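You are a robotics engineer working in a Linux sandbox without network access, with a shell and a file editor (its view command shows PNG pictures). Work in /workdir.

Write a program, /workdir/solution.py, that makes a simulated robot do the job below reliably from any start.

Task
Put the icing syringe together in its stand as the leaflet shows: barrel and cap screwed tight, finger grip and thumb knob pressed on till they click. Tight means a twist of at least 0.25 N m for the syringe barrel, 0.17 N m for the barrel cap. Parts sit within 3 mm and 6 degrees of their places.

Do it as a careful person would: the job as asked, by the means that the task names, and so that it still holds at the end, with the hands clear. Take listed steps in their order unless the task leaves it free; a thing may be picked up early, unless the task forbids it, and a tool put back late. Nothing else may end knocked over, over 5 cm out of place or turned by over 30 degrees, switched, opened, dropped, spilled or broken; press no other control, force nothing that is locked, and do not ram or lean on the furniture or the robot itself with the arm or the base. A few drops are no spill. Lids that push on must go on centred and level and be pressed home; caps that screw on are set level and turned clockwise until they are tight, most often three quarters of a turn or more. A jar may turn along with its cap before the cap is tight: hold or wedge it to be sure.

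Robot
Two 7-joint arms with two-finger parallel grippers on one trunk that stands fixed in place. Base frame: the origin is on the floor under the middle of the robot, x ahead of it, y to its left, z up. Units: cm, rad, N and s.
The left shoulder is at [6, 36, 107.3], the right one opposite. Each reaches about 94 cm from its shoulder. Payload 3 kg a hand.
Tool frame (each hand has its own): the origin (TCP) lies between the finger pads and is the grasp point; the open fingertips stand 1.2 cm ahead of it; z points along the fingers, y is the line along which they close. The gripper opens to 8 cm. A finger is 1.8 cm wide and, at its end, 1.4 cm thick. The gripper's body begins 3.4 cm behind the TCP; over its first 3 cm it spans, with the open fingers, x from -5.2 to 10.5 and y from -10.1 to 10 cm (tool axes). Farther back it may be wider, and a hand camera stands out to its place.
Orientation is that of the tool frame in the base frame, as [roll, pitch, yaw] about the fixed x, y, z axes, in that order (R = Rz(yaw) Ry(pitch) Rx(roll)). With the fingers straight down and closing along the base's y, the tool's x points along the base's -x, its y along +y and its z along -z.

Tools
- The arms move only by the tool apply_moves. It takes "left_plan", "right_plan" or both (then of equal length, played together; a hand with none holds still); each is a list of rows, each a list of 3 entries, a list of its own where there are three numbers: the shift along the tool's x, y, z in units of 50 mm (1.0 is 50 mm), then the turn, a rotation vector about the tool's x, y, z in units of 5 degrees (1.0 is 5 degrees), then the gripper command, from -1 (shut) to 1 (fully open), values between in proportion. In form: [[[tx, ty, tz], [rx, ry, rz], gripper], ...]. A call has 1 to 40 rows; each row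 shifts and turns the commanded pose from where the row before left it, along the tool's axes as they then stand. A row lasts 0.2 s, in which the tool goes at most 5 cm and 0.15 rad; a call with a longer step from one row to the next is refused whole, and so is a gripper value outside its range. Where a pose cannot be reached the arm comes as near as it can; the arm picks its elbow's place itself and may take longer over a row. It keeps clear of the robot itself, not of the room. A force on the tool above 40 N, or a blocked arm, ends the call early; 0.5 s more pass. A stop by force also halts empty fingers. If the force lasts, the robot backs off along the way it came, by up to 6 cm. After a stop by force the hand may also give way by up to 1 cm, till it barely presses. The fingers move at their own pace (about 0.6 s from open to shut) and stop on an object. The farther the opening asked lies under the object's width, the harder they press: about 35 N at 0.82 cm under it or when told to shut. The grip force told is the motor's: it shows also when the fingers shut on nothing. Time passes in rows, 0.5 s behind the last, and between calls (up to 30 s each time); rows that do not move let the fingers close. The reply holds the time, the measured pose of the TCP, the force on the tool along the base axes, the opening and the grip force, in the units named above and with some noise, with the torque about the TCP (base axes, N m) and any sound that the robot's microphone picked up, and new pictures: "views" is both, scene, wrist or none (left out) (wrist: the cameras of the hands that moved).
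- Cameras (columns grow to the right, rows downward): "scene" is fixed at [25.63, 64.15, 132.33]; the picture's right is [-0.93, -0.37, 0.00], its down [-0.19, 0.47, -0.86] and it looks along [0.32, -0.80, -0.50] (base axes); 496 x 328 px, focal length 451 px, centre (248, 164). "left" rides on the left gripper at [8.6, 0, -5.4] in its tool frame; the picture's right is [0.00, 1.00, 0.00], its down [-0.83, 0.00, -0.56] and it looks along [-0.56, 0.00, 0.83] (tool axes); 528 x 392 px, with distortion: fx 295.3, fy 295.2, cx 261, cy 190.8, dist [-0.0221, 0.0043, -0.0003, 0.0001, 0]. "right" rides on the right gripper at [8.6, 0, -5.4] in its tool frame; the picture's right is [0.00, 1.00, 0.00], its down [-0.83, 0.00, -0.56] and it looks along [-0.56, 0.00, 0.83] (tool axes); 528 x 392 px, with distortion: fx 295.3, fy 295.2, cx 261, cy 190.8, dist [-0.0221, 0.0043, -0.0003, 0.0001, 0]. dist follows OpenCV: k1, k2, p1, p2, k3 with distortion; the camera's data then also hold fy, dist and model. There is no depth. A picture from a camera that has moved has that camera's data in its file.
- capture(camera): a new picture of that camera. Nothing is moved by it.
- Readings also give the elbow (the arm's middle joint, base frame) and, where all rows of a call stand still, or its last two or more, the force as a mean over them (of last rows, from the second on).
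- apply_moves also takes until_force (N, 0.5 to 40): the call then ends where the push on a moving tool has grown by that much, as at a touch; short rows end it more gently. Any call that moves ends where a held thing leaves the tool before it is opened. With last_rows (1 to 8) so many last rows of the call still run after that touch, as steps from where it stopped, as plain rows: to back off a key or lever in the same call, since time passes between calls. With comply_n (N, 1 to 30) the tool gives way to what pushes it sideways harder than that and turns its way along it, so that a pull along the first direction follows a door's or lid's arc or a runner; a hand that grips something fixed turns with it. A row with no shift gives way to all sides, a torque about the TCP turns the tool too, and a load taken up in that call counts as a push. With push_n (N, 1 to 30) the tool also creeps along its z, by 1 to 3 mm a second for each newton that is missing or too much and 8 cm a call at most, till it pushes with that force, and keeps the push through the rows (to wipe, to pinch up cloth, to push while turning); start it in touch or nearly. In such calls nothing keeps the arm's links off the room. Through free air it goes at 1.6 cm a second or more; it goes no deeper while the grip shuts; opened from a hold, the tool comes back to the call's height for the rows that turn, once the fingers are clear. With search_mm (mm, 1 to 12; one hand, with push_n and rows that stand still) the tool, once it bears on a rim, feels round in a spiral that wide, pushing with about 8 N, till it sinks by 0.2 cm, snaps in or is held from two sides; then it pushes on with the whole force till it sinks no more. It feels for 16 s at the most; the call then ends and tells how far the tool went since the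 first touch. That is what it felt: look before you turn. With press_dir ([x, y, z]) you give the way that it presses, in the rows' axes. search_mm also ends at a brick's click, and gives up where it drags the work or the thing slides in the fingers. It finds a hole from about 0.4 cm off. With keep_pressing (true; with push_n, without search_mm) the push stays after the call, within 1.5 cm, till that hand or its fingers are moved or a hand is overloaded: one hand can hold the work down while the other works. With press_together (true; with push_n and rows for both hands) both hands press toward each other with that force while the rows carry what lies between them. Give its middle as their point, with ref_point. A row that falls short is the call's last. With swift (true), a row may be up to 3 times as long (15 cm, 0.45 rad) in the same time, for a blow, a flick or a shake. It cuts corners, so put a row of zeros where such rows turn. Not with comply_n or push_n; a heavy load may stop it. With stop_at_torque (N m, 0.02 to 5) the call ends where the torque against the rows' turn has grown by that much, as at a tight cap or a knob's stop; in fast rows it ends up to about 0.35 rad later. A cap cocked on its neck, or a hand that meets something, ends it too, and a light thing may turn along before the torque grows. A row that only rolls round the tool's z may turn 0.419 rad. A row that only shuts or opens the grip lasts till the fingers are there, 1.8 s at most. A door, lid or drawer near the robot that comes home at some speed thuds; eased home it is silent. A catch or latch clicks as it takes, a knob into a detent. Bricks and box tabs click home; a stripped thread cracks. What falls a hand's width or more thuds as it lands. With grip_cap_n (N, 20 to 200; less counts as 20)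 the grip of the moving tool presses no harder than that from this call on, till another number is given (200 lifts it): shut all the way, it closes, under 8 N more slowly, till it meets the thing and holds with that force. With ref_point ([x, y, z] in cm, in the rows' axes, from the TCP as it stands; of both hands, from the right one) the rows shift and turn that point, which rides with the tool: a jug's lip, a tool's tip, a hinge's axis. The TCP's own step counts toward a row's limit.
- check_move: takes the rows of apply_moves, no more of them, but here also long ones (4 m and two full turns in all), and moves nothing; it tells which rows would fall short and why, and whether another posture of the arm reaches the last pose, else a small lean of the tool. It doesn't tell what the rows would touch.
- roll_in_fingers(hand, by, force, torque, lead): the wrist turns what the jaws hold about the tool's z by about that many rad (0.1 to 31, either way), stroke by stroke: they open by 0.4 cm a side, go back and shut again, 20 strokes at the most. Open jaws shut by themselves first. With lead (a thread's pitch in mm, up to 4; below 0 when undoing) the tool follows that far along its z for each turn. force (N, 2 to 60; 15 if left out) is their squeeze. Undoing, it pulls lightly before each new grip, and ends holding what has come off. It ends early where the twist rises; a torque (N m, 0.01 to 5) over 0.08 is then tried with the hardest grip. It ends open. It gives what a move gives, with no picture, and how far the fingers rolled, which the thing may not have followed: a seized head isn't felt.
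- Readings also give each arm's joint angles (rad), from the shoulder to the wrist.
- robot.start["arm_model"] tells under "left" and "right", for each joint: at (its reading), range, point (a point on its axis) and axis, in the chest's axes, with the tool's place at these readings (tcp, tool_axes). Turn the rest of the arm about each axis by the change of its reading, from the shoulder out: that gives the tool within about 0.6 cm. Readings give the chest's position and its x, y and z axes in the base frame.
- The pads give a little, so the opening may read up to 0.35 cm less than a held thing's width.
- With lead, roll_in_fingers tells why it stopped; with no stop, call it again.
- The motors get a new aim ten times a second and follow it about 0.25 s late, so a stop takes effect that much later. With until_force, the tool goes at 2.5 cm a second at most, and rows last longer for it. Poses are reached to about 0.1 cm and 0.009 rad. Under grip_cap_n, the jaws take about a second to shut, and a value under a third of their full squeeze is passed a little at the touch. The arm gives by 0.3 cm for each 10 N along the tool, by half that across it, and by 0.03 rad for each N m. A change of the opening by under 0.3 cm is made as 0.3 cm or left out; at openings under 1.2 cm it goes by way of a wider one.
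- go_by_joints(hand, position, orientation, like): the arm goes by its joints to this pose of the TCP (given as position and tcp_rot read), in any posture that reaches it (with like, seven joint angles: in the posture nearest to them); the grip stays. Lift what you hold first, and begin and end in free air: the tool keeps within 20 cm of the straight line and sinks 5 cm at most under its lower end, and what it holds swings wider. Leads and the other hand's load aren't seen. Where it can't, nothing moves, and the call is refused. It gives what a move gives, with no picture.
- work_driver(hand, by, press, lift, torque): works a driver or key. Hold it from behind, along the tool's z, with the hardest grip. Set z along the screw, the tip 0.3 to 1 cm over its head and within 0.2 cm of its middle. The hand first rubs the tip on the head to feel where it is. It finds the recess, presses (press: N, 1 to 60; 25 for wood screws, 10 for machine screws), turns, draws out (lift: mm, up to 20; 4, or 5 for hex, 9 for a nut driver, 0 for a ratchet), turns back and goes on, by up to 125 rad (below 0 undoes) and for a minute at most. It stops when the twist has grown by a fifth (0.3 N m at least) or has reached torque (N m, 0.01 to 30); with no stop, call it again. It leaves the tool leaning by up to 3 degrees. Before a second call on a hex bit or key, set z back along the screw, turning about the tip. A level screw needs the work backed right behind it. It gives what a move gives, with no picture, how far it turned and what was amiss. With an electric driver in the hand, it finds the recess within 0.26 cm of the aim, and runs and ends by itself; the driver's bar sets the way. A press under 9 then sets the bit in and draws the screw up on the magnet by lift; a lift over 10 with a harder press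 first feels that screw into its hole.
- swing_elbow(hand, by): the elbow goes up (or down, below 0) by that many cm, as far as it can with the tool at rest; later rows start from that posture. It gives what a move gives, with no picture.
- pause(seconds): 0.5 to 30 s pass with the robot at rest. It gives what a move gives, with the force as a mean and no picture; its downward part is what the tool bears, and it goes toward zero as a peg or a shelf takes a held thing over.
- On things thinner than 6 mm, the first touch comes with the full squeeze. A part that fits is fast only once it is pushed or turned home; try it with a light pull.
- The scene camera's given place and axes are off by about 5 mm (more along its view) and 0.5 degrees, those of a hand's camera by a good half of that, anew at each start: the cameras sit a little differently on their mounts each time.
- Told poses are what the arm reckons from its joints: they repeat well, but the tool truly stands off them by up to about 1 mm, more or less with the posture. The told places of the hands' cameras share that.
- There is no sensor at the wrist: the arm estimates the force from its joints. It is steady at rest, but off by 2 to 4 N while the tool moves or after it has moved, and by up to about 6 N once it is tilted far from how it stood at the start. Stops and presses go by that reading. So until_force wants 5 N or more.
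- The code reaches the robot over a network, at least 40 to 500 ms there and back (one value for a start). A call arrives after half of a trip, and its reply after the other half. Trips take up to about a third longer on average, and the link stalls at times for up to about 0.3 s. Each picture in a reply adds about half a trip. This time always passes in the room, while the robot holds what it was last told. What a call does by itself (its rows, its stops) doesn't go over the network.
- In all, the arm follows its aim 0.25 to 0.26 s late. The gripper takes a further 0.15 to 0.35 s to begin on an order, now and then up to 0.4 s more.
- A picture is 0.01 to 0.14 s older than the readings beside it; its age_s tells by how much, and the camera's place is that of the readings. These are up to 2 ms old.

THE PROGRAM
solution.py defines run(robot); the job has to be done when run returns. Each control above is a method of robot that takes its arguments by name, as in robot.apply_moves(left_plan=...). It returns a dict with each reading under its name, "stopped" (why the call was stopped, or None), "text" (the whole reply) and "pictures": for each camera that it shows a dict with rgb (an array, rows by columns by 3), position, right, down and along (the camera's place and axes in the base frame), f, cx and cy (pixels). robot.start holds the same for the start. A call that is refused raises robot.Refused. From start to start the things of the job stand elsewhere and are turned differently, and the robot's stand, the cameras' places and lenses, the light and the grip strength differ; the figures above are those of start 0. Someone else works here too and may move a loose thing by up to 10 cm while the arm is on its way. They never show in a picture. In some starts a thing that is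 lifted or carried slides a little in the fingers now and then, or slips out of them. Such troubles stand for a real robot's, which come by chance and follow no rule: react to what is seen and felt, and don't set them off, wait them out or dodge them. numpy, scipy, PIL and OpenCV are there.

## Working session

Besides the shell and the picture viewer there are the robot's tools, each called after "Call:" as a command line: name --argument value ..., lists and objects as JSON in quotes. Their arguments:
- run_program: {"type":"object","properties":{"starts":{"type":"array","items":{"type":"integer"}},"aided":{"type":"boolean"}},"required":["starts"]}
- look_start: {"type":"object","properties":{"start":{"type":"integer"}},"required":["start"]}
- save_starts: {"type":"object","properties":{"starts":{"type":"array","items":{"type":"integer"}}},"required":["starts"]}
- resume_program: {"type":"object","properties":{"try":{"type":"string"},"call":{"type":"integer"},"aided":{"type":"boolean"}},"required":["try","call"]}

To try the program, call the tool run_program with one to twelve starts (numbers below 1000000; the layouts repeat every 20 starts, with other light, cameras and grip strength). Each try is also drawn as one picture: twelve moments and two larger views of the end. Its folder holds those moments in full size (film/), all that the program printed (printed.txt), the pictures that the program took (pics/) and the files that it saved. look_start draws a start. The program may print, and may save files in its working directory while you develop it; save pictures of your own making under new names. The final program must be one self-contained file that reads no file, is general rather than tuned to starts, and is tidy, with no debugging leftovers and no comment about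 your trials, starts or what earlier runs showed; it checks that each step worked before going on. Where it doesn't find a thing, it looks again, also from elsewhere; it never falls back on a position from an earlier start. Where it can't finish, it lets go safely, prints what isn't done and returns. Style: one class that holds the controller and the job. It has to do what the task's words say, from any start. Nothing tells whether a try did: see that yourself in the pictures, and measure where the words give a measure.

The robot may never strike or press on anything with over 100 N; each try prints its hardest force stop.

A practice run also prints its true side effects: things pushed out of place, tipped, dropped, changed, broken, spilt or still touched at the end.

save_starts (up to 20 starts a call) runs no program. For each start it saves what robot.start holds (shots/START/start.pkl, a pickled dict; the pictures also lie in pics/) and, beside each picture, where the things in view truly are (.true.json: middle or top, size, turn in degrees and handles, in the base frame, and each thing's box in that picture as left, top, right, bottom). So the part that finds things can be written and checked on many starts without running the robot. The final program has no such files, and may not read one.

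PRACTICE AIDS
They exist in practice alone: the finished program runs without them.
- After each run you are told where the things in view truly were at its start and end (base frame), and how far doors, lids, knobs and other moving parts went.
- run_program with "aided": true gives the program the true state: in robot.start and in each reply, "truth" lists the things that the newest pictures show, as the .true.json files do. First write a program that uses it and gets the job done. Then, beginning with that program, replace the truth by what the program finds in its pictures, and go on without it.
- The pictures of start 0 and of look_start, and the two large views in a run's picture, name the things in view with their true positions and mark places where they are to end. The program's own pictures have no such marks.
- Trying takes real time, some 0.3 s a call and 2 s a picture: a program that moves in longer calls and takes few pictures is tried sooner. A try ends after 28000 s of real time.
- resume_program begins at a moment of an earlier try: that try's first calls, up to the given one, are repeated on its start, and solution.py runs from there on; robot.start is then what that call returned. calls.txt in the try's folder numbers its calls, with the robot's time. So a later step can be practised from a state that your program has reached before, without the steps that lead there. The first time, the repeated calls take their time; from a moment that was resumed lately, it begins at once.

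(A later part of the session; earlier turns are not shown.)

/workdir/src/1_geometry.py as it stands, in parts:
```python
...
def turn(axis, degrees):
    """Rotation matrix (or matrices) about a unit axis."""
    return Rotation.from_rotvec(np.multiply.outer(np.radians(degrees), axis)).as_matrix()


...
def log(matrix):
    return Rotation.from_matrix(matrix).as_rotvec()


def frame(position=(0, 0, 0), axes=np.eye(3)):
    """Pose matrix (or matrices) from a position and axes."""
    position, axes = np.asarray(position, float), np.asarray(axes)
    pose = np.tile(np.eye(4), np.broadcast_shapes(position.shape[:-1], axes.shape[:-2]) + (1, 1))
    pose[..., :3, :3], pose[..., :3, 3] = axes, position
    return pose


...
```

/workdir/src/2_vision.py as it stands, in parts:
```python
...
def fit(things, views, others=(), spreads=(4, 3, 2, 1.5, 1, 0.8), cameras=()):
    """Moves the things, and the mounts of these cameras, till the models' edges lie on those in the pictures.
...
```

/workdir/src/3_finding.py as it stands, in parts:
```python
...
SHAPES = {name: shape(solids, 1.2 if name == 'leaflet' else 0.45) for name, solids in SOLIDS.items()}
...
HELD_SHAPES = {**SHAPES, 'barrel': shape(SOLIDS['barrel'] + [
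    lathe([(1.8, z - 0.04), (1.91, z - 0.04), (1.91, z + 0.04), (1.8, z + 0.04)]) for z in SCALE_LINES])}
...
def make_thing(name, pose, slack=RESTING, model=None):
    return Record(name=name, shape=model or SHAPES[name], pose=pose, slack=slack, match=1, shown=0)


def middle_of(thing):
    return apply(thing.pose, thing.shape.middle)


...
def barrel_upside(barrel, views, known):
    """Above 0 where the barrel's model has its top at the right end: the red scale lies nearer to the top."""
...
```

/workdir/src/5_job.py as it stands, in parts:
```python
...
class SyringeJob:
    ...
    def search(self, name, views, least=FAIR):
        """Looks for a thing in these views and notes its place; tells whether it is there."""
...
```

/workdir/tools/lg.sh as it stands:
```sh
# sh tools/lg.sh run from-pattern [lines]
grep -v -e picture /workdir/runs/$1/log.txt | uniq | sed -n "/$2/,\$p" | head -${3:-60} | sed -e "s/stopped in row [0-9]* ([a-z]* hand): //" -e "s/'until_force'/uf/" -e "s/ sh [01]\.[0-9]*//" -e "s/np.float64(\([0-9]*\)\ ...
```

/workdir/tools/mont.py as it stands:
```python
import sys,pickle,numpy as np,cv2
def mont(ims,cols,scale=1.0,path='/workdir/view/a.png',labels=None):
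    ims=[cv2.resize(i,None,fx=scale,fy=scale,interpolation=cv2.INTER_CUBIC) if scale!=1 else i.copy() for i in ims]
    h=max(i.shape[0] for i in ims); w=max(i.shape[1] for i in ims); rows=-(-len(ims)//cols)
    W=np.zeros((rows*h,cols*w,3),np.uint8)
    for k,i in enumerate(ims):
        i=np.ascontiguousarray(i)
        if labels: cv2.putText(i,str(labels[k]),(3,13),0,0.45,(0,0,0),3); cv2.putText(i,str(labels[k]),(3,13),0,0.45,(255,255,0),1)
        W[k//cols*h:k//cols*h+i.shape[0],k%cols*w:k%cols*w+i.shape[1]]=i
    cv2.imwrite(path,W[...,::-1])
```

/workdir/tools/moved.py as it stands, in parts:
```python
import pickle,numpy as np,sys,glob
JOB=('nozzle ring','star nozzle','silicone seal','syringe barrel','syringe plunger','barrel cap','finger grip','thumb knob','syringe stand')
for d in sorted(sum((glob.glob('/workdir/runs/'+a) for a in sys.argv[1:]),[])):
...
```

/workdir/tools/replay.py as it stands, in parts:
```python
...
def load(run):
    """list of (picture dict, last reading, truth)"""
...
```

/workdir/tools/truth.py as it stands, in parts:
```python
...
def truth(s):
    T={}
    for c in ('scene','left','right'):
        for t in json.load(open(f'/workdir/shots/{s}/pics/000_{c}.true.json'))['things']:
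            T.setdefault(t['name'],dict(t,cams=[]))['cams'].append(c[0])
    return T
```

```bash
cd /workdir; sh tools/lg.sh 025_start35 "> mount nozzle" 100
```

```text
> mount nozzle t128 cpu28 #80 right
 > pick nozzle t128 cpu28 #80 right
  plan right kind 0 slant 0 op 3.3 cost 0.4 rest None
  track True nozzle at [37.7 18.56 76.84] tilt 0.0 yaw -4.1 m 0.67 | true [37.8 18.7 76.8] t0 y-64
  #88 t139 {uf: 7} [37.63 18.55 80.02] F [2.0 0.5 0.7] op 3.27 0.1  
  #89 t141 {'grip_cap_n': 25} [37.64 18.55 80.04] F [2.0 0.4 0.7] op 0.0 29.0  
  !! close_on RuntimeError('the fingers did not close on the part')
> draw_back t143 cpu29 #90 right
> mount nozzle t145 cpu29 #91 right
 > pick nozzle t145 cpu29 #91 right
  plan right kind 0 slant 0 op 3.3 cost 0.6 rest None
  search False nozzle at [37.61 18.56 76.84] tilt 0.0 yaw -3.6 m 0.02 | true [45.6 24.1 75.7] t63 y-165
  > find nozzle t151 cpu32 #97 right
   search False nozzle
   search True nozzle at [45.57 23.98 75.61] tilt 61.2 yaw 12.5 m 0.56 | true [45.6 24.1 75.7] t63 y-165
  track False nozzle at [45.57 23.98 75.61] tilt 61.2 yaw 12.5 m 0.56 | true [45.6 24.1 75.7] t63 y-165
  plan left kind 0 slant 45 op 3.3 cost 1.1 rest None
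  track True nozzle at [45.63 24.01 75.55] tilt 63.3 yaw 12.3 m 0.54 | true [45.6 24.1 75.7] t63 y-165
  #140 t215 {uf: 7} [46.2 21.75 77.28] F [-0.7 0.9 1.5] op 3.27 0.0  
  #141 t216 {'grip_cap_n': 25} [46.19 21.77 77.27] F [-0.5 0.8 1.4] op 2.13 22.0  
 > insert nozzle t217 cpu39 #142 left
  hold change [0.0 0.0 0.0] [0.0 -0.0 0.0] m0 0.57 max 0.57 nozzle at [48.9 -8.06 89.96] tilt 0.2 yaw -45.0 m 1.00 | true [49.0 -8.0 89.9] t1 y140
  track True stand at [48.93 -8.04 77.84] tilt 0.1 yaw 30.0 m 0.64 | true [49.0 -8.0 77.2] t0 y-90
  #150 t230 {uf: 6} [49.27 -7.66 83.17] F [-2.0 -1.1 1.4] op 2.13 22.1 touch 
  height_over_seat 0.51 
> confirm nozzle t233 cpu40 #152 left
 track True stand at [48.97 -8.0 78.3] tilt 0.0 yaw 29.9 m 0.64 | true [49.0 -8.0 77.2] t0 y-90
 is_home True [0.02 0.04 0.04] nozzle at [49.0 -7.96 79.87] tilt 0.4 yaw -48.3 m 0.68 | true [49.0 -8.0 79.8] t0 y141
mounted nozzle ([49.0 -8.0 79.8] 0 [77.0 82.7])
> mount seal t239 cpu40 #158 left
 > pick seal t239 cpu40 #158 left
  plan left kind 0 slant 0 op 5.2 cost 3.0 rest None
  track True seal at [46.96 11.91 78.39] tilt 0.0 yaw -0.3 m 0.71 | true [47.0 11.9 78.4] t0 y-87
  #166 t250 {uf: 7} [46.93 11.89 79.46] F [-0.6 0.8 0.0] op 5.13 0.1  
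  #167 t252 {'grip_cap_n': 20} [46.94 11.9 79.42] F [-1.0 0.8 0.4] op 3.8 6.5  
 > insert seal t254 cpu40 #168 left
  hold change [0.0 0.0 0.0] [0.0 0.0 0.0] m0 0.60 max 0.60 seal at [48.91 -8.01 85.56] tilt 0.2 yaw -0.4 m 1.00 | true [48.9 -8.0 85.6] t1 y-87
  track True stand at [48.99 -7.98 78.32] tilt 0.1 yaw 30.1 m 0.58 | true [49.0 -8.0 77.2] t0 y-90
  #177 t266 {uf: 24} [49.06 -8.08 82.89] F [0.2 0.6 0.2] op 3.8 9.1 touch 
  height_over_seat 1.26 
> confirm seal t269 cpu41 #179 left
 track True stand at [48.98 -8.03 78.33] tilt 0.2 yaw 30.1 m 0.55 | true [49.0 -8.0 77.2] t0 y-90
 is_home True [-0.02 -0.0 1.84] seal at [48.96 -8.02 82.44] tilt 3.6 yaw 29.4 m 0.67 | true [49.0 -8.0 82.4] t2 y-83
 is_home False [-0.02 -0.0 1.84] seal at [48.96 -8.02 82.44] tilt 3.6 yaw 29.4 m 0.67 | true [49.0 -8.0 82.4] t2 y-83
> press_with_tips seal t276 cpu42 #185 left
 track True stand at [48.99 -8.0 78.32] tilt 0.2 yaw 30.1 m 0.54 | true [49.0 -8.0 77.2] t0 y-90
 #195 t290 {uf: 8} [49.01 -8.04 83.94] F [-0.1 0.7 -0.5] op 2.32 0.1 touch 
 #196 t292 {uf: 28} [49.03 -8.05 83.25] F [-1.1 0.3 1.0] op 2.32 0.3 touch 
 #197 t294 {uf: 34} [49.06 -8.1 82.9] F [-2.1 0.3 2.5] op 2.32 0.3 touch 
> confirm seal t295 cpu43 #198 left
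 track True stand at [48.99 -8.02 78.3] tilt 0.2 yaw 29.8 m 0.57 | true [49.0 -8.0 77.2] t0 y-90
 is_home True [0.09 -0.07 0.73] seal at [49.08 -8.09 81.33] tilt 2.6 yaw 38.1 m 0.65 | true [49.1 -8.1 81.4] t0 y-84
mounted seal ([49.1 -8.1 81.4] 0 [81.1 81.7])
> mount barrel t302 cpu44 #204 left
 > pick barrel t302 cpu44 #204 left
  shove right [-0.49 6.98 0.0] cost -6.9
  search False barrel at [54.42 8.82 75.98] tilt 90.0 yaw 4.2 m 0.46 | true [54.4 9.0 76.0] t90 y94
  track True barrel at [54.42 8.82 75.98] tilt 90.0 yaw 4.2 m 0.46 | true [54.4 9.0 76.0] t90 y94
  #215 t326 {uf: 7} [55.08 0.86 78.1] F [0.5 0.0 0.1] op 0.0 29.2  
  #216 t330 {uf: 12} [54.57 7.86 78.09] F [-0.8 -0.3 -1.5] op 0.0 29.8  
  plan left kind 0 slant 75 op 5.1 cost 0.9 rest 0
  search False barrel at [54.55 14.18 76.01] tilt 90.0 yaw 5.1 m 0.45 | true [54.6 14.2 76.0] t90 y4
  track True barrel at [54.55 14.18 76.01] tilt 90.0 yaw 5.1 m 0.45 | true [54.6 14.2 76.0] t90 y4
  #228 t350 {uf: 7} [54.23 17.85 76.5] F [0.3 0.7 0.0] op 5.09 0.0  
  #229 t351 {'grip_cap_n': 32} [54.23 17.85 76.5] F [0.7 0.7 -0.3] op 3.84 30.0  
  #230 t353 {} [54.22 17.83 79.54] F [-0.3 0.1 -0.7] op 3.04 0.0 the held thing left the tool; the commanded pose is now the measured one 
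  !! send RuntimeError('the barrel slipped out of the fingers')
> draw_back t353 cpu50 #230 left
> mount barrel t355 cpu50 #231 left
 > find barrel t355 cpu50 #231 left
  search True barrel at [54.88 14.21 76.0] tilt 90.0 yaw 5.5 m 0.64 | true [54.8 14.2 76.0] t90 y6
 is_home False [5.89 22.23 -9.87] barrel at [54.88 14.21 76.0] tilt 90.0 yaw 5.5 m 0.64 | true [54.8 14.2 76.0] t90 y6
 > pick barrel t366 cpu52 #240 left
  plan left kind 0 slant 75 op 5.1 cost 2.5 rest 0
  search True barrel at [49.16 -8.18 86.5] tilt 9.1 yaw 29.6 m 0.78 | true [54.8 14.2 76.0] t90 y6
  track False barrel at [49.16 -8.18 86.5] tilt 9.1 yaw 4.9 m 0.78 | true [54.8 14.2 76.0] t90 y6
  plan left kind 0 slant 0 op 5.1 cost 0.9 rest None
  search True barrel at [50.28 55.29 79.02] tilt 0.0 yaw 6.0 m 0.36 | true [54.8 14.2 76.0] t90 y6
  track False barrel at [50.28 55.29 79.02] tilt 0.0 yaw 4.9 m 0.36 | true [54.8 14.2 76.0] t90 y6
  plan left kind 0 slant 0 op 5.1 cost 3.3 rest None
  search False barrel at [50.4 55.3 79.02] tilt 0.0 yaw 11.9 m 0.09 | true [54.8 14.2 76.0] t90 y6
  > find barrel t395 cpu59 #258 left
   search True barrel at [54.79 13.87 75.98] tilt 90.0 yaw 5.2 m 0.64 | true [54.8 14.2 76.0] t90 y6
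  track False barrel at [54.79 13.87 75.98] tilt 90.0 yaw 5.2 m 0.64 | true [54.8 14.2 76.0] t90 y6
  plan left kind 1 slant 109 op 5.8 cost 5.8 rest 90
  search True barrel at [48.6 -8.43 86.44] tilt 9.0 yaw 28.1 m 0.53 | true [54.8 14.2 76.0] t90 y6
  track False barrel at [48.6 -8.43 86.44] tilt 9.0 yaw 4.5 m 0.53 | true [54.8 14.2 76.0] t90 y6
  plan left kind 0 slant 0 op 5.1 cost 0.7 rest None
  search True barrel at [54.99 14.64 75.97] tilt 90.0 yaw -176.7 m 0.45 | true [54.8 14.2 76.0] t90 y6
  track False barrel at [54.99 14.64 75.97] tilt 90.0 yaw 3.3 m 0.45 | true [54.8 14.2 76.0] t90 y6
  !! reach_for RuntimeError('the barrel is not where it seemed to be')
> draw_back t430 cpu67 #279 left
> mount barrel t435 cpu67 #280 left
 is_home False [5.99 22.66 -9.9] barrel at [54.99 14.64 75.97] tilt 90.0 yaw 3.3 m 0.45 | true [54.8 14.2 76.0] t90 y6
 > pick barrel t435 cpu67 #280 left
  plan left kind 0 slant 90 op 5.1 cost 0.7 rest 0
  track True barrel at [54.82 14.17 75.97] tilt 90.0 yaw 5.5 m 0.52 | true [54.8 14.2 76.0] t90 y6
  #288 t446 {uf: 7} [54.46 17.6 76.51] F [-0.1 -0.7 0.1] op 5.09 0.0  
  #289 t448 {'grip_cap_n': 32} [54.47 17.6 76.49] F [-0.1 -0.6 0.1] op 3.84 29.1  
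 > set_down 0 t449 cpu67 #290 left
```

```bash
cd /workdir; sh tools/lg.sh 025_start114 "> mount barrel" 26;  sh tools/lg.sh 025_start24 "> mount barrel" 26; grep -B6 -A8 '!!' runs/025_start21/log.txt | grep -v picture | cut -c1-170; grep -c 'track False' runs/025_*/log.txt
```

```text
> mount barrel t195 cpu35 #131 left
 > pick barrel t195 cpu35 #131 left
  plan right kind 0 slant 60 op 5.1 cost 1.1 rest 0
  track True barrel at [49.61 -8.66 75.79] tilt 90.0 yaw -0.8 m 0.58 | true [49.7 -8.6 76.0] t90 y89
  #141 t214 {uf: 7} [49.7 -4.97 76.27] F [1.0 0.3 1.1] op 5.1 0.0  
  #142 t216 {'grip_cap_n': 32} [49.72 -4.97 76.27] F [1.0 0.4 1.0] op 3.92 32.8  
 > set_down 0 t217 cpu36 #143 right
  hold change [0.0 0.0 0.0] [-0.0 0.0 0.0] m0 0.58 max 0.58 barrel at [42.01 -8.98 82.06] tilt 0.4 yaw 30.0 m 1.00 | true [42.2 -9.2 82.1] t1 y-60
  #151 t231 {uf: 5} [42.26 -9.47 82.66] F [-0.4 -0.1 1.4] op 3.92 32.8 touch 
 is_home False [-9.28 -21.67 -6.87] barrel at [42.0 -9.0 79.0] tilt 0.0 yaw 30.0 m 1.00 | true [42.1 -9.1 79.0] t0 y-60
 > pick barrel t234 cpu37 #153 right
  plan left kind 0 slant 0 op 5.1 cost 0.3 rest None
  track True barrel at [42.15 -9.15 78.91] tilt 0.0 yaw 30.0 m 0.53 | true [42.1 -9.1 79.0] t0 y-60
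  #163 t250 {uf: 7} [42.16 -9.19 82.89] F [-0.5 -0.9 0.7] op 5.2 0.0  
  #164 t252 {'grip_cap_n': 32} [42.16 -9.19 82.91] F [-0.3 -0.9 0.6] op 3.85 33.6  
 > insert barrel t253 cpu37 #165 left
  #167 t255 {} [46.88 2.25 88.57] F [-1.5 -0.5 -1.2] op 1.68 0.0 the held thing left the tool; the commanded pose is now the measured one 
  !! send RuntimeError('the barrel slipped out of the fingers')
> draw_back t255 cpu37 #167 left
> mount barrel t257 cpu37 #168 left
 > find barrel t257 cpu37 #168 left
  search True barrel at [44.69 -3.14 78.89] tilt 0.0 yaw -9.7 m 0.57 | true [44.6 -3.2 79.0] t0 y-77
 is_home False [-6.58 -15.81 -6.98] barrel at [44.69 -3.14 78.89] tilt 0.0 yaw -9.7 m 0.57 | true [44.6 -3.2 79.0] t0 y-77
 > pick barrel t268 cpu41 #177 left
  plan right kind 0 slant 0 op 5.1 cost 0.5 rest None
  track True barrel at [44.6 -3.28 79.03] tilt 0.0 yaw -9.7 m 0.55 | true [44.6 -3.2 79.0] t0 y-77
> mount barrel t202 cpu33 #132 left
 > pick barrel t202 cpu33 #132 left
  plan left kind 1 slant 105 op 5.1 cost 3.4 rest 15
  track True barrel at [64.57 -4.44 75.99] tilt 90.0 yaw -15.1 m 0.50 | true [64.5 -4.4 76.0] t90 y75
  #141 t216 {uf: 7} [65.11 -2.67 76.37] F [5.2 -3.0 1.9] op 5.11 0.0  
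  #142 t218 {'grip_cap_n': 32} [65.1 -2.67 76.37] F [5.3 -2.9 1.8] op 3.92 32.0  
 > set_down 15 t220 cpu34 #143 left
  hold change [0.0 0.0 0.0] [0.0 0.0 0.0] m0 0.55 max 0.55 barrel at [53.03 21.45 82.24] tilt 15.0 yaw -69.7 m 1.00 | true [53.1 21.5 82.2] t15 y-158
  #152 t233 {uf: 5} [53.09 21.54 81.2] F [1.8 -2.6 0.7] op 3.92 32.0 touch 
 is_home False [-8.57 12.35 -6.55] barrel at [53.0 21.5 79.32] tilt 15.0 yaw -70.0 m 1.00 | true [51.8 21.1 79.0] t0 y-159
 > pick barrel t236 cpu35 #154 left
  plan left kind 0 slant 0 op 5.1 cost 0.1 rest None
  search False barrel at [52.86 21.41 79.23] tilt 14.2 yaw -79.5 m 0.21 | true [51.8 21.1 79.0] t0 y-159
  > find barrel t247 cpu38 #160 left
   search True barrel at [51.8 21.07 78.97] tilt 0.0 yaw -15.7 m 0.58 | true [51.8 21.1 79.0] t0 y-159
  track False barrel at [51.8 21.07 78.97] tilt 0.0 yaw -15.7 m 0.58 | true [51.8 21.1 79.0] t0 y-159
  plan left kind 0 slant 0 op 5.1 cost 0.0 rest None
  track True barrel at [51.78 21.07 78.98] tilt 0.0 yaw -15.7 m 0.57 | true [51.8 21.1 79.0] t0 y-159
  #177 t275 {uf: 7} [51.77 21.08 83.01] F [3.8 -1.5 0.3] op 5.11 0.1  
  #178 t276 {'grip_cap_n': 32} [51.77 21.09 83.02] F [3.8 -1.8 0.2] op 3.88 32.8  
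 > insert barrel t278 cpu41 #179 left
  hold change [0.0 0.0 0.0] [0.0 0.0 0.0] m0 0.50 max 0.50 barrel at [61.61 9.2 90.23] tilt 0.5 yaw -15.7 m 1.00 | true [61.7 9.2 90.3] t0 y-159
  track True stand at [61.58 9.15 78.39] tilt 0.2 yaw 89.5 m 0.67 | true [61.6 9.2 77.2] t0 y-90
  #187 t290 {uf: 6} [61.54 9.11 90.65] F [3.5 -1.0 2.3] op 3.88 32.4 touch 
  height_over_seat 0.74 
  #188 t293 {'push_n': 27} [61.71 9.08 90.65] F [-0.9 2.0 25.8] op 3.88 32.7  
  plan right kind 0 slant 0 op 3.3 cost 0.7 rest None (0.4s)
  track True nozzle at [43.42, 22.88, 76.89] tilt 0.0 yaw -3.9 m 0.69 sh 1.00 | true [43.3, 22.9, 76.8] t0 y-137 (0.1s)
  #86 t131 {'until_force': 7} [43.41, 22.9, 79.97] F [0.4, 1.0, 0.0] op 3.25 0.1  
  #87 t133 {'grip_cap_n': 25} [43.41, 22.9, 79.97] F [0.4, 1.1, 0.0] op 0.0 0.1  
  !! close_on RuntimeError('the fingers did not close on the part')
> draw_back t134 cpu30 #88 right
> mount nozzle t136 cpu30 #89 right
 > pick nozzle t136 cpu30 #89 right
  plan right kind 0 slant 0 op 3.3 cost 0.7 rest None (0.4s)
  search True nozzle at [53.26, 26.61, 76.49] tilt 117.7 yaw 148.6 m 0.34 sh 1.00 | true [54.0, 27.3, 75.7] t63 y-120 (2.1s)
  track False nozzle at [53.26, 26.61, 76.49] tilt 117.7 yaw -24.7 m 0.34 sh 1.00 | true [54.0, 27.3, 75.7] t63 y-120 (2.1s)
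runs/025_start114/log.txt:0
runs/025_start21/log.txt:3
runs/025_start23/log.txt:0
runs/025_start24/log.txt:1
runs/025_start31/log.txt:2
runs/025_start35/log.txt:8
```

```bash
cd /workdir; cat tools/tr.py; python tools/tr.py 025_start35 right "star nozzle" 80 97;  python tools/tr.py 025_start21 right "star nozzle" 78 95; python tools/tr.py 023_start6 right "star nozzle" 86 102; python tools/rp.py 025_start35 right 84 91
```

```text
# python tools/tr.py run hand name i j : truth of a thing per call (only changes)
import pickle,numpy as np,sys
f=open('/workdir/runs/%s/replies.pkl'%sys.argv[1],'rb'); R=[]
while True:
    try: R.append(pickle.load(f))
    except EOFError: break
h=sys.argv[2]; last=None
for i in range(int(sys.argv[4]),min(len(R),int(sys.argv[5])+1)):
    r=R[i]
    if isinstance(r,dict) and 'time' in r:
        o=[(t['centre'],t['tilt'],t['yaw']) for n in sys.argv[3].split(',') for t in r.get('truth') or [] if n in t['name']]
        if o!=last: print(i,r['time'],r.get(h+'_position'),'yaw',round(np.degrees(r[h+'_tcp_rot'][2])) if h+'_tcp_rot' in r else '',r.get(h+'_opening'),*o)
        last=o
82 131.8 [37.55, 18.55, 88.01] yaw 14 3.27 ([37.8, 18.7, 76.8], 0, -64.0)
87 137.2 [37.74, 18.57, 82.45] yaw -66 3.27 ([45.6, 24.1, 75.7], 63, -165.0)
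79 122.4 [43.34, 22.95, 87.97] yaw 160 3.25 ([43.3, 22.9, 76.8], 0, -137.0)
84 127.6 [43.49, 22.88, 82.57] yaw -120 3.25 ([54.0, 27.3, 75.7], 63, -120.0)
87 125.4 [44.01, 26.44, 87.96] yaw -64 3.26 ([44.0, 26.4, 76.8], 0, 112.0)
92 130.3 [43.94, 26.59, 82.5] yaw -144 3.26 ([52.9, 26.7, 75.7], 63, 105.0)
85 135.3 [37.8, 18.48, 87.99] [3.14, 0.0, -1.16] q [0.91, 0.5, 0.14, 1.9, -0.09, 0.75, -0.88] F [0.6, -1.4, -0.7] M [0.0, 0.15, 0.05] 3.27 
87 137.2 [37.74, 18.57, 82.45] [-3.14, -0.01, -1.15] q [0.92, 0.6, 0.13, 1.89, -0.13, 0.66, -0.87] F [-0.2, -0.5, -1.3] M [-0.14, 0.02, 0.25] 3.27 
88 139.3 [37.63, 18.55, 80.02] [-3.14, 0.0, -1.16] q [0.92, 0.65, 0.13, 1.89, -0.13, 0.6, -0.86] F [2.0, 0.5, 0.7] M [-0.27, 0.25, 0.1] 3.27 
89 141.4 [37.64, 18.55, 80.04] [-3.14, 0.0, -1.16] q [0.92, 0.65, 0.13, 1.89, -0.13, 0.6, -0.86] F [2.0, 0.4, 0.7] M [-0.26, 0.24, 0.09] 0.0 
90 142.7 [37.64, 18.55, 80.04] [-3.14, 0.0, -1.16] q [0.92, 0.65, 0.13, 1.89, -0.13, 0.6, -0.86] F [1.9, 0.4, 0.8] M [-0.26, 0.24, 0.1] 3.31 
91 145.0 [37.63, 18.5, 86.98] [-3.14, 0.0, -1.16] q [0.92, 0.51, 0.13, 1.91, -0.1, 0.72, -0.88] F [1.0, 0.0, 0.6] M [-0.09, 0.19, -0.12] 3.31 
```

```bash
cd /workdir; grep -h 'search True' runs/02[2-5]_*/log.txt | cut -c1-140 | awk '{print}' | python -c "
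import sys,re
import numpy as np
for l in sys.stdin:
    m=re.search(r'True (\w+) at (\[.*?\]).* m ([\d.]+) sh ([\d.]+) \| true (\[.*?\])',l)
    if m and np.linalg.norm(np.subtract(eval(m[2]),eval(m[5])))>0.9: print(l.strip())
"; grep -h 'is_home True' runs/02[3-5]_*/log.txt | python -c "
import sys,re,collections
D=collections.defaultdict(list)
for l in sys.stdin:
    m=re.search(r'\] (\w+) at .* m ([\d.]+) sh ([\d.]+)',l); D[m[1]].append((float(m[2]),float(m[3])))
import numpy as np
for k,v in D.items(): v=np.array(v); print(k,len(v),v.min(0),np.median(v,0),v.max(0))
"; grep -h 'track True' runs/02[3-5]_*/log.txt | python -c "
import sys,re,collections
D=collections.defaultdict(list)
for l in sys.stdin:
    m=re.search(r'True (\w+) at .* m ([\d.]+) sh ([\d.]+)',l); D[m[1]].append((float(m[2]),float(m[3])))
import numpy as np
for k,v in D.items(): v=np.array(v); print(k,len(v),v.min(0),np.median(v,0),v.max(0))
"; grep -B3 -A2 'track False' runs/025_start31/log.txt runs/025_start21/log.txt -h | grep -v picture | cut -c1-150
```

```text
search True barrel at [51.03, -33.51, 75.98] tilt 90.0 yaw 90.0 m 0.44 sh 0.39 | true [42.2, 0.4, 79.0] t0 y-119 (1.6s)
search True barrel at [39.28, -0.44, 75.97] tilt 90.0 yaw -79.8 m 0.51 sh 0.56 | true [42.2, 0.4, 79.0] t0 y-119 (1.7s)
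search True nozzle at [53.26, 26.61, 76.49] tilt 117.7 yaw 148.6 m 0.34 sh 1.00 | true [54.0, 27.3, 75.7] t63 y-120 (2.1s)
search True barrel at [49.16, -8.18, 86.5] tilt 9.1 yaw 29.6 m 0.78 sh 0.31 | true [54.8, 14.2, 76.0] t90 y6 (1.6s)
search True barrel at [50.28, 55.29, 79.02] tilt 0.0 yaw 6.0 m 0.36 sh 1.00 | true [54.8, 14.2, 76.0] t90 y6 (2.2s)
search True barrel at [48.6, -8.43, 86.44] tilt 9.0 yaw 28.1 m 0.53 sh 0.68 | true [54.8, 14.2, 76.0] t90 y6 (1.9s)
search True barrel at [50.32, -38.33, 75.98] tilt 90.0 yaw 91.9 m 0.66 sh 0.52 | true [37.5, -0.6, 79.0] t0 y-124 (1.6s)
ring 34 [0.51 0.9 ] [0.67 0.91] [0.73 0.91]
nozzle 42 [0.47 0.77] [0.595 0.78 ] [0.68 0.84]
seal 38 [0.35 0.42] [0.71 0.77] [0.77 0.9 ]
barrel 17 [0.37 0.9 ] [0.49 0.91] [0.55 0.92]
plunger 34 [0.47 0.6 ] [0.62 0.62] [0.67 0.65]
cap 17 [0.57 0.8 ] [0.63 0.81] [0.7  0.82]
grip 19 [0.72 0.88] [0.79 0.89] [0.82 0.89]
knob 17 [0.65 1.  ] [0.73 1.  ] [0.84 1.  ]
ring 17 [0.46 1.  ] [0.65 1.  ] [0.73 1.  ]
stand 318 [0.44 0.26] [0.61 1.  ] [0.78 1.  ]
nozzle 21 [0.43 1.  ] [0.6 1. ] [0.75 1.  ]
seal 24 [0.58 1.  ] [0.685 1.   ] [0.73 1.  ]
barrel 45 [0.39 1.  ] [0.5 1. ] [0.67 1.  ]
plunger 18 [0.54 1.  ] [0.64 1.  ] [0.71 1.  ]
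cap 18 [0.59 1.  ] [0.655 1.   ] [0.72 1.  ]
grip 18 [0.73 1.  ] [0.78 1.  ] [0.84 1.  ]
knob 18 [0.62 1.  ] [0.77 1.  ] [0.85 1.  ]
  search True barrel at [44.46, -17.82, 76.0] tilt 90.0 yaw 25.8 m 0.52 sh 1.00 | true [44.8, -18.3, 76.0] t90 y25 (1.5s)
  track False barrel at [44.46, -17.82, 76.0] tilt 90.0 yaw -154.2 m 0.52 sh 1.00 | true [44.8, -18.3, 76.0] t90 y25 (1.6s)
  plan right kind 0 slant 90 op 5.1 cost 0.1 rest 0 (0.6s)
--
  search True barrel at [47.84, -21.2, 78.92] tilt 180.0 yaw 7.9 m 0.60 sh 1.00 | true [47.9, -21.2, 79.0] t180 y116 (1.5s)
  track False barrel at [47.84, -21.2, 78.92] tilt 180.0 yaw -150.0 m 0.60 sh 1.00 | true [47.9, -21.2, 79.0] t180 y116 (1.6s)
  plan right kind 1 slant 120 op 5.1 cost 1.9 rest 90 (0.5s)
--
  search True nozzle at [53.26, 26.61, 76.49] tilt 117.7 yaw 148.6 m 0.34 sh 1.00 | true [54.0, 27.3, 75.7] t63 y-120 (2.1s)
  track False nozzle at [53.26, 26.61, 76.49] tilt 117.7 yaw -24.7 m 0.34 sh 1.00 | true [54.0, 27.3, 75.7] t63 y-120 (2.1s)
  plan left kind 0 slant 120 op 3.3 cost 3.6 rest 64 (0.2s)
  search True nozzle at [53.45, 27.05, 76.07] tilt 115.2 yaw 109.1 m 0.34 sh 1.00 | true [54.0, 27.3, 75.7] t63 y-120 (2.3s)
  track False nozzle at [53.45, 27.05, 76.07] tilt 115.2 yaw -54.0 m 0.34 sh 1.00 | true [54.0, 27.3, 75.7] t63 y-120 (2.4s)
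  plan left kind 0 slant 108 op 3.0 cost 3.7 rest 64 (1.0s)
  search True nozzle at [53.88, 27.23, 75.59] tilt 61.8 yaw -65.9 m 0.46 sh 1.00 | true [54.0, 27.3, 75.7] t63 y-120 (2.3s)
  track False nozzle at [53.88, 27.23, 75.59] tilt 61.8 yaw -47.6 m 0.46 sh 1.00 | true [54.0, 27.3, 75.7] t63 y-120 (2.4s)
  plan left kind 0 slant 30 op 3.3 cost 3.9 rest None (0.2s)
```

```bash
cd /workdir; grep -n 'barrel' runs/025_start31/log.txt | cut -c1-160 | head -24; grep -A14 '> mount barrel' runs/025_start31/log.txt | grep picture
```

```text
23: search True barrel at [46.14, -19.14, 75.89] tilt 90.0 yaw 88.0 m 0.78 sh 1.00 | true [46.2, -19.1, 76.0] t90 y-2 (1.8s)
99:> mount barrel t208 cpu32 #128 left
100: > pick barrel t208 cpu32 #128 left
104:  track True barrel at [46.15, -19.21, 75.82] tilt 90.0 yaw 87.8 m 0.59 sh 1.00 | true [46.2, -19.1, 76.0] t90 y-2 (0.1s)
110:  hold change [0.0, 0.0, 0.0] [-0.0, 0.0, 0.0] m0 0.60 max 0.60 barrel at [46.54, -22.03, 82.33] tilt 14.8 yaw -150.0 m 1.00 sh 0.00 | true [46.5, -22.1, 82
112: is_home False [-14.63, -24.13, -6.55] barrel at [46.5, -22.0, 79.32] tilt 15.0 yaw -150.0 m 1.00 sh 0.00 | true [44.8, -18.3, 76.0] t90 y25
113: > pick barrel t251 cpu35 #151 right
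117:  search True barrel at [44.46, -17.82, 76.0] tilt 90.0 yaw 25.8 m 0.52 sh 1.00 | true [44.8, -18.3, 76.0] t90 y25 (1.5s)
118:  track False barrel at [44.46, -17.82, 76.0] tilt 90.0 yaw -154.2 m 0.52 sh 1.00 | true [44.8, -18.3, 76.0] t90 y25 (1.6s)
122:  track True barrel at [44.53, -18.03, 76.04] tilt 90.0 yaw -154.0 m 0.49 sh 1.00 | true [44.8, -18.3, 76.0] t90 y25 (0.1s)
128:  hold change [0.0, 0.0, 0.0] [0.0, 0.0, 0.0] m0 0.39 max 0.51 barrel at [46.49, -21.99, 81.95] tilt 0.3 yaw -150.0 m 1.00 sh 0.00 | true [46.6, -21.9, 82.3
130: is_home False [-14.63, -24.13, -6.87] barrel at [46.5, -22.0, 79.0] tilt 0.0 yaw -150.0 m 1.00 sh 0.00 | true [47.9, -21.2, 79.0] t180 y116
131: > pick barrel t295 cpu39 #177 right
135:  search True barrel at [47.84, -21.2, 78.92] tilt 180.0 yaw 7.9 m 0.60 sh 1.00 | true [47.9, -21.2, 79.0] t180 y116 (1.5s)
136:  track False barrel at [47.84, -21.2, 78.92] tilt 180.0 yaw -150.0 m 0.60 sh 1.00 | true [47.9, -21.2, 79.0] t180 y116 (1.6s)
140:  track True barrel at [47.81, -21.18, 79.0] tilt 180.0 yaw -150.0 m 0.67 sh 1.00 | true [47.9, -21.2, 79.0] t180 y116 (0.1s)
146:  hold change [0.0, 0.0, 0.0] [-0.0, -0.0, -0.0] m0 0.46 max 0.46 barrel at [46.48, -22.01, 78.93] tilt 90.0 yaw -50.0 m 1.00 sh 0.00 | true [46.4, -22.0, 7
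148: is_home False [-14.63, -24.13, -9.9] barrel at [46.5, -22.0, 75.97] tilt 90.0 yaw -50.0 m 1.00 sh 0.00 | true [46.5, -22.1, 76.0] t90 y-50
149: > pick barrel t346 cpu42 #203 right
153:  track True barrel at [46.44, -22.17, 75.83] tilt 90.0 yaw -50.0 m 0.64 sh 1.00 | true [46.5, -22.1, 76.0] t90 y-50 (0.1s)
159:  hold change [0.0, 0.0, 0.0] [-0.0, 0.0, -0.0] m0 0.55 max 0.55 barrel at [46.51, -21.95, 81.96] tilt 0.5 yaw -35.3 m 1.00 sh 0.00 | true [46.5, -22.1, 82.
161: is_home False [-14.63, -24.13, -6.87] barrel at [46.5, -22.0, 79.0] tilt 0.0 yaw -35.7 m 1.00 sh 0.00 | true [46.5, -22.1, 79.0] t0 y59
162: > pick barrel t386 cpu44 #225 right
166:  track True barrel at [46.44, -22.1, 78.95] tilt 0.0 yaw -35.7 m 0.59 sh 1.00 | true [46.5, -22.1, 79.0] t0 y59 (0.1s)
  #133 picture 33
  #136 picture 34
  #144 picture 35
  #147 picture 36
```

```bash
cd /workdir; cat > /tmp/c6.py <<'EOF'
exec(open('/workdir/tools/replay.py').read())
import os
for run in sys.argv[1:]:
  for d in sorted(glob.glob('/workdir/runs/'+run)):
    V=load(os.path.basename(d)); pics=[]; o=[]
    for l in open(d+'/log.txt'):
        m=re.search(r'picture (\d+)',l)
        if m: pics.append(int(m[1]))
        m=re.search(r'(track|search) True barrel at (\[.*?\]) tilt ([\d.]+) yaw ([-\d.]+).*true (\[.*?\]) t(\d+)',l)
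        if m and np.linalg.norm(np.subtract(eval(m[2]),eval(m[5])))<.9:
            c,tilt,yaw=np.array(eval(m[2])),float(m[3]),float(m[4]); tr=V[pics[-1]].truth.get('syringe barrel')
            vs=V[1:9] if len(pics)==14 else [V[p] for p in pics[-2:]]
            if tilt>45 and tilt<135:
                best=None
                for sg in (0,90):
                    ax=turn(Z,yaw+sg)@turn(X,90); t=make_thing('barrel',frame(c,ax)@frame(-5*Z)); fit([t],vs,(),(1.5,1,.8))
                    if best is None or t.match>best.match: best=t
                t=best
            else: t=make_thing('barrel',frame(c,turn(X,round(tilt/180)*180))@frame(-5*Z)); fit([t],vs,(),(1.5,1,.8))
            o.append('%s t%d:%s'%(m[1][0],tilt,' '.join('%.1f'%barrel_upside(t,[v],()) for v in vs)))
    print(os.path.basename(d),' | '.join(o),flush=True)
EOF
export OMP_NUM_THREADS=1; (python /tmp/c6.py '025_*' > /tmp/a.txt 2>&1 & python /tmp/c6.py '024_*' > /tmp/b.txt 2>&1; wait); cat /tmp/a.txt /tmp/b.txt | sed 's/ 0.0//g'; python - <<'EOF'
import cv2,glob,numpy as np
f=sorted(x for x in glob.glob('/workdir/runs/025_start31/pics/*.png') if '/000' not in x)
cv2.imwrite('/tmp/o.png',np.vstack([np.hstack([cv2.imread(f[i-1]) for i in r]) for r in ((37,38),(39,40))]))
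EOF
```

```text
025_start114 s t90:0.0 -1.8 -5.7 -2.7 -4.8 -6.0 | t t90:-7.1 -9.2 | t t0:0.4 1.5 | s t0:0.1 -0.0 | t t0:1.4 0.6
025_start21 s t90:0.0 -3.3 -3.8 -4.9 | t t90:-6.2 -6.6 | t t0:0.8 1.3
025_start23 s t90:0.0 -3.7 -3.3 -4.9 | t t89:-5.1 -4.2 | t t0:1.0 0.7
025_start24 s t90:0.0 -3.0 -4.9 -1.2 -1.6 -2.4 | t t90:-8.4 -5.8 | s t0:0.6 0.1 | t t0:1.7 1.1
025_start31 s t90:0.0 4.1 4.2 4.3 | t t90:9.1 9.1 | s t90:8.2 6.8 | t t90:-3.8 -0.7 | s t180:1.8 0.4 | t t180:-0.0 | t t90:-8.4 -8.9 | t t0:1.2 -0.1
025_start35 s t90:0.0 -3.0 -6.3 -8.0 -3.2 -5.4 -3.5 | t t90:-8.9 -7.9 | t t90:-10.0 -5.3 | s t90:-6.0 -7.6 | s t90:0.0 | s t90:0.0 | t t90:-9.7 -6.7 | s t0:0.0 0.3 | t t0:0.4 0.7
024_start109 s t90:0.0 -4.5 -5.6 -4.4 -6.5 | t t90:-8.1 -7.6 | t t0:0.6 1.3
024_start114 s t90:0.0 -1.8 -5.1 -2.8 -4.8 -5.8 | t t90:-6.9 -6.7 | t t0:-0.6 1.2
024_start15 s t90:0.0 2.7 6.3 6.6 2.3 4.2 4.5 | t t90:7.3 6.6 | s t90:-4.2 -0.7 | s t90:-6.9 -7.0 | t t90:-6.9 -7.0 | t t90:-8.0 -6.5 | s t90:-4.5 -7.6 | t t90:-5.5 -4.8 | s t90:6.5 7.5 | t t90:-6.5 -7.6 | t t90:-8.3 -3.1 | t t0:-0.3 -0.1
024_start28 s t90:0.0 -3.4 -3.7 -4.5 | s t90:-7.5 -3.3 | t t90:-7.5 -3.3 | t t0:1.2 -0.2
024_start33 s t90:0.0 5.5 5.0 6.0 | t t90:7.9 4.4 | t t0:0.3 -0.4
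024_start37 s t90:2.7 4.2 4.8 3.4 3.4 | t t90:8.1 3.5 | t t0:0.8 0.7
```

View /tmp/o.png

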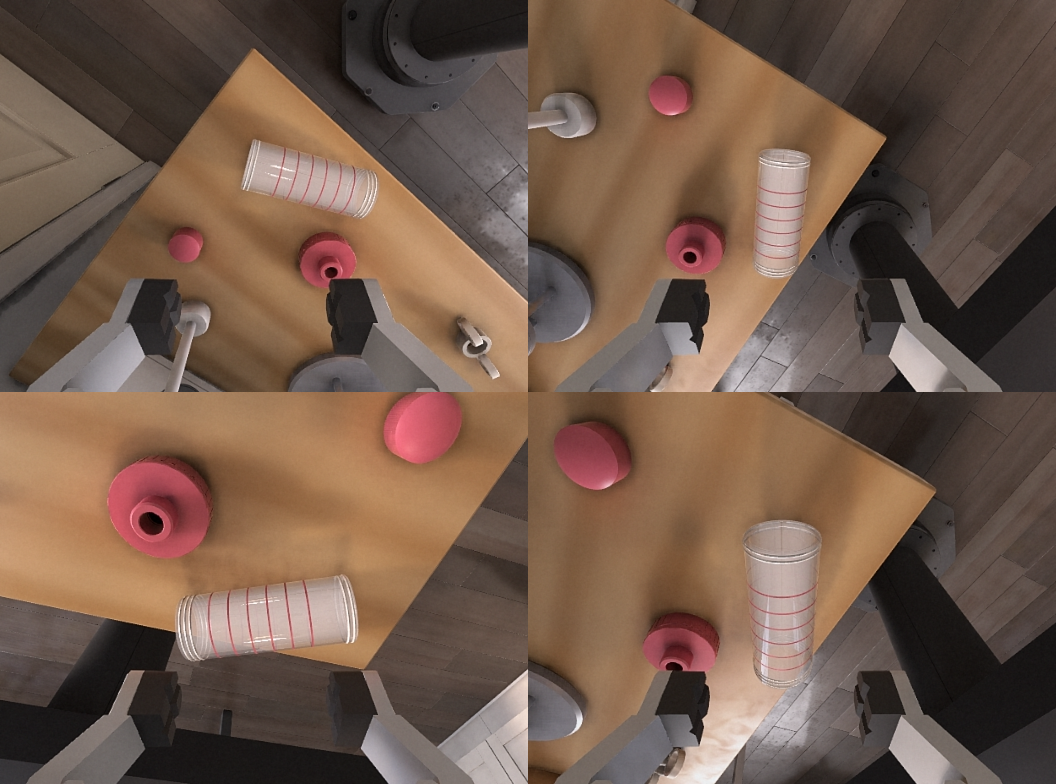

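```bash
cd /workdir; cat > /tmp/c7.py <<'EOF'
exec(open('/workdir/tools/replay.py').read())
import os
for run in sys.argv[1:]:
  for d in sorted(glob.glob('/workdir/runs/'+run)):
    V=load(os.path.basename(d)); pics=[]
    for l in open(d+'/log.txt'):
        m=re.search(r'picture (\d+)',l)
        if m: pics.append(int(m[1]))
        m=re.search(r'(track) \w+ barrel at (\[.*?\]) tilt ([\d.]+) yaw ([-\d.]+).*true (\[.*?\]) t(\d+)',l)
        if m and np.linalg.norm(np.subtract(eval(m[2]),eval(m[5])))<.9 and 45<float(m[3])<135:
            c,tilt,yaw=np.array(eval(m[5])),float(m[3]),float(m[4]); vs=[V[p] for p in pics[-2:]]
            ax=turn(Z,yaw)@turn(X,90); p=frame(c,ax)@frame(-5*Z)
            if barrel_upside(make_thing('barrel',p),vs,())<0: p=p@frame((0,0,10),turn(X,180))
            o=''
            for nm,model,flip in (('plain',SHAPES['barrel'],0),('lined',HELD_SHAPES['barrel'],0),('flip',HELD_SHAPES['barrel'],1)):
                res={}
                for dz in (-.6,-.3,0,.3,.6):
                    q=p@frame(dz*Z); q=q@frame((0,0,10),turn(X,180)) if flip else q
                    t=make_thing('barrel',q,model=model); fit([t],vs,(),(2,1.5,1,.8)); res[round(float((middle_of(t)-c)@p[:3,2]),1)]=round(float(t.match),2)
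                o+=' %s %s'%(nm,' '.join('%.1f:%.2f'%kv for kv in sorted(res.items())))
            print(os.path.basename(d)[4:],o,flush=True)
EOF
export OMP_NUM_THREADS=1; (python /tmp/c7.py '025_*' > /tmp/a.txt 2>&1 & python /tmp/c7.py '024_*' > /tmp/b.txt 2>&1; wait); cat /tmp/a.txt /tmp/b.txt
```

```text
start114  plain -0.6:0.40 -0.3:0.41 -0.1:0.55 0.3:0.40 0.5:0.38 lined -0.6:0.17 -0.1:0.67 0.3:0.18 0.6:0.18 flip -0.6:0.55 -0.3:0.18 -0.0:0.22 0.4:0.62 0.5:0.60
start21  plain -0.6:0.40 -0.3:0.39 -0.0:0.46 0.2:0.39 0.6:0.22 lined -0.6:0.25 -0.2:0.46 -0.0:0.50 0.1:0.49 0.6:0.16 flip -0.6:0.43 -0.4:0.41 -0.0:0.27 0.4:0.43 0.5:0.41
start23  plain -0.6:0.29 -0.3:0.28 0.1:0.46 0.3:0.34 0.6:0.19 lined -0.6:0.18 -0.2:0.31 0.1:0.46 0.6:0.16 flip -0.6:0.39 -0.4:0.36 0.1:0.25 0.4:0.38 0.5:0.40
start24  plain -0.6:0.35 -0.2:0.37 -0.0:0.48 0.4:0.34 0.6:0.37 lined -0.6:0.18 -0.1:0.56 -0.0:0.61 0.1:0.52 0.6:0.19 flip -0.6:0.51 -0.5:0.33 0.0:0.22 0.5:0.57
start31  plain -0.6:0.41 -0.4:0.37 -0.1:0.51 0.3:0.39 0.5:0.40 lined -0.6:0.18 -0.1:0.70 0.3:0.19 0.5:0.20 flip -0.7:0.61 -0.3:0.17 -0.0:0.20 0.4:0.65
start31  plain -0.6:0.42 -0.3:0.42 0.0:0.64 0.3:0.51 0.6:0.53 lined -0.9:0.50 0.0:0.70 0.1:0.69 0.2:0.61 0.6:0.30 flip -0.5:0.53 0.0:0.34 0.5:0.66 0.6:0.66
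start31  plain -0.6:0.32 -0.3:0.35 0.0:0.47 0.3:0.47 0.5:0.46 lined -0.6:0.27 -0.3:0.21 0.1:0.58 0.5:0.27 flip -0.6:0.52 -0.5:0.48 0.0:0.25 0.5:0.59 0.6:0.63
start31  plain -0.6:0.49 -0.3:0.50 -0.1:0.64 0.3:0.50 0.5:0.49 lined -0.6:0.21 -0.1:0.75 0.3:0.23 0.6:0.19 flip -0.7:0.62 -0.3:0.22 -0.0:0.25 0.4:0.68
start35  plain -0.6:0.38 -0.2:0.49 -0.0:0.40 0.3:0.39 0.5:0.37 lined -0.6:0.21 -0.2:0.55 0.3:0.22 0.8:0.30 flip -0.7:0.48 -0.2:0.24 0.2:0.38 0.3:0.54 0.4:0.53
start35  plain -0.6:0.37 -0.3:0.40 -0.0:0.54 0.2:0.39 0.6:0.32 lined -0.6:0.31 -0.1:0.52 -0.0:0.58 0.1:0.50 0.6:0.27 flip -0.6:0.48 -0.4:0.23 -0.0:0.33 0.4:0.46 0.5:0.49
start35  plain 0.1:0.59 0.2:0.62 0.3:0.65 lined -0.2:0.45 -0.0:0.45 0.1:0.46 0.2:0.46 0.6:0.42 flip -0.4:0.41 0.0:0.45 0.2:0.48 0.3:0.49 0.4:0.45
start35  plain -0.5:0.46 -0.3:0.45 -0.1:0.53 -0.0:0.54 0.6:0.27 lined -0.5:0.60 -0.1:0.30 0.5:0.45 0.6:0.47 flip -0.6:0.28 -0.1:0.59 -0.0:0.62 0.6:0.19
start35  plain -0.6:0.36 -0.3:0.39 -0.0:0.52 0.2:0.39 0.6:0.32 lined -0.6:0.19 -0.1:0.51 -0.0:0.58 0.1:0.53 0.6:0.16 flip -0.7:0.47 -0.4:0.30 -0.0:0.27 0.4:0.47 0.5:0.49
start109  plain -0.6:0.34 -0.3:0.35 -0.0:0.43 0.3:0.32 0.6:0.30 lined -0.6:0.18 -0.1:0.45 -0.0:0.51 0.1:0.50 0.6:0.20 flip -0.6:0.42 -0.4:0.30 0.0:0.26 0.4:0.41 0.5:0.44
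start114  plain -0.6:0.39 -0.3:0.41 -0.1:0.56 0.2:0.40 0.5:0.33 lined -0.6:0.30 -0.1:0.60 0.3:0.28 0.6:0.25 flip -0.7:0.49 -0.3:0.24 -0.0:0.32 0.4:0.50
start15  plain -0.7:0.35 -0.1:0.45 0.3:0.35 0.5:0.34 lined -0.6:0.20 -0.2:0.54 -0.1:0.55 0.3:0.19 0.5:0.19 flip -0.7:0.45 -0.3:0.19 -0.1:0.21 0.4:0.49
start15  plain -0.5:0.46 -0.1:0.70 -0.0:0.70 0.6:0.43 lined -0.4:0.48 -0.1:0.65 -0.0:0.66 1.0:0.51 flip -0.6:0.52 0.3:0.52 0.4:0.51 0.5:0.54
start15  plain -0.6:0.42 -0.3:0.43 -0.0:0.53 0.3:0.33 0.5:0.35 lined -0.6:0.25 -0.2:0.40 -0.0:0.63 0.2:0.34 0.6:0.20 flip -0.6:0.55 -0.3:0.34 -0.0:0.28 0.4:0.53 0.5:0.56
start15  plain -0.7:0.35 -0.2:0.45 -0.1:0.33 0.3:0.34 0.5:0.34 lined -0.6:0.19 -0.2:0.54 -0.1:0.52 0.3:0.19 0.5:0.20 flip -0.7:0.43 -0.2:0.22 -0.0:0.17 0.3:0.52 0.4:0.48
start15  plain -0.4:0.47 -0.0:0.66 0.6:0.44 lined -1.0:0.48 -0.0:0.60 0.8:0.33 flip -0.6:0.46 -0.5:0.48 0.3:0.45 0.4:0.51 0.5:0.51
start15  plain -0.6:0.41 -0.3:0.39 -0.1:0.53 0.3:0.28 0.6:0.28 lined -0.6:0.24 -0.1:0.56 0.2:0.30 0.6:0.17 flip -0.6:0.43 -0.4:0.33 -0.0:0.26 0.4:0.48 0.5:0.44
start15  plain -0.6:0.45 -0.3:0.43 0.0:0.57 0.2:0.41 0.6:0.35 lined -0.6:0.26 -0.1:0.49 0.0:0.62 0.1:0.58 0.6:0.21 flip -0.6:0.54 -0.4:0.43 0.0:0.30 0.5:0.57
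start15  plain -0.6:0.41 -0.3:0.44 -0.0:0.48 0.3:0.33 0.5:0.29 lined -0.6:0.29 -0.2:0.45 -0.0:0.54 0.1:0.54 0.6:0.22 flip -0.6:0.46 -0.4:0.36 -0.0:0.34 0.4:0.44 0.5:0.45
start28  plain -0.6:0.41 -0.3:0.37 0.0:0.47 0.1:0.44 0.6:0.26 lined -0.6:0.25 -0.2:0.36 0.0:0.62 0.1:0.60 0.6:0.21 flip -0.6:0.52 -0.5:0.42 0.1:0.31 0.5:0.53 0.6:0.56
start33  plain -0.6:0.34 -0.3:0.35 0.0:0.47 0.2:0.30 0.6:0.28 lined -0.6:0.21 -0.2:0.39 0.0:0.58 0.1:0.53 0.6:0.18 flip -0.6:0.49 -0.5:0.36 0.0:0.27 0.5:0.52
start37  plain -0.6:0.44 -0.3:0.44 0.1:0.50 0.6:0.37 lined -0.6:0.26 -0.2:0.40 0.1:0.65 0.6:0.22 flip -0.5:0.53 -0.0:0.30 0.5:0.58 0.6:0.60
```

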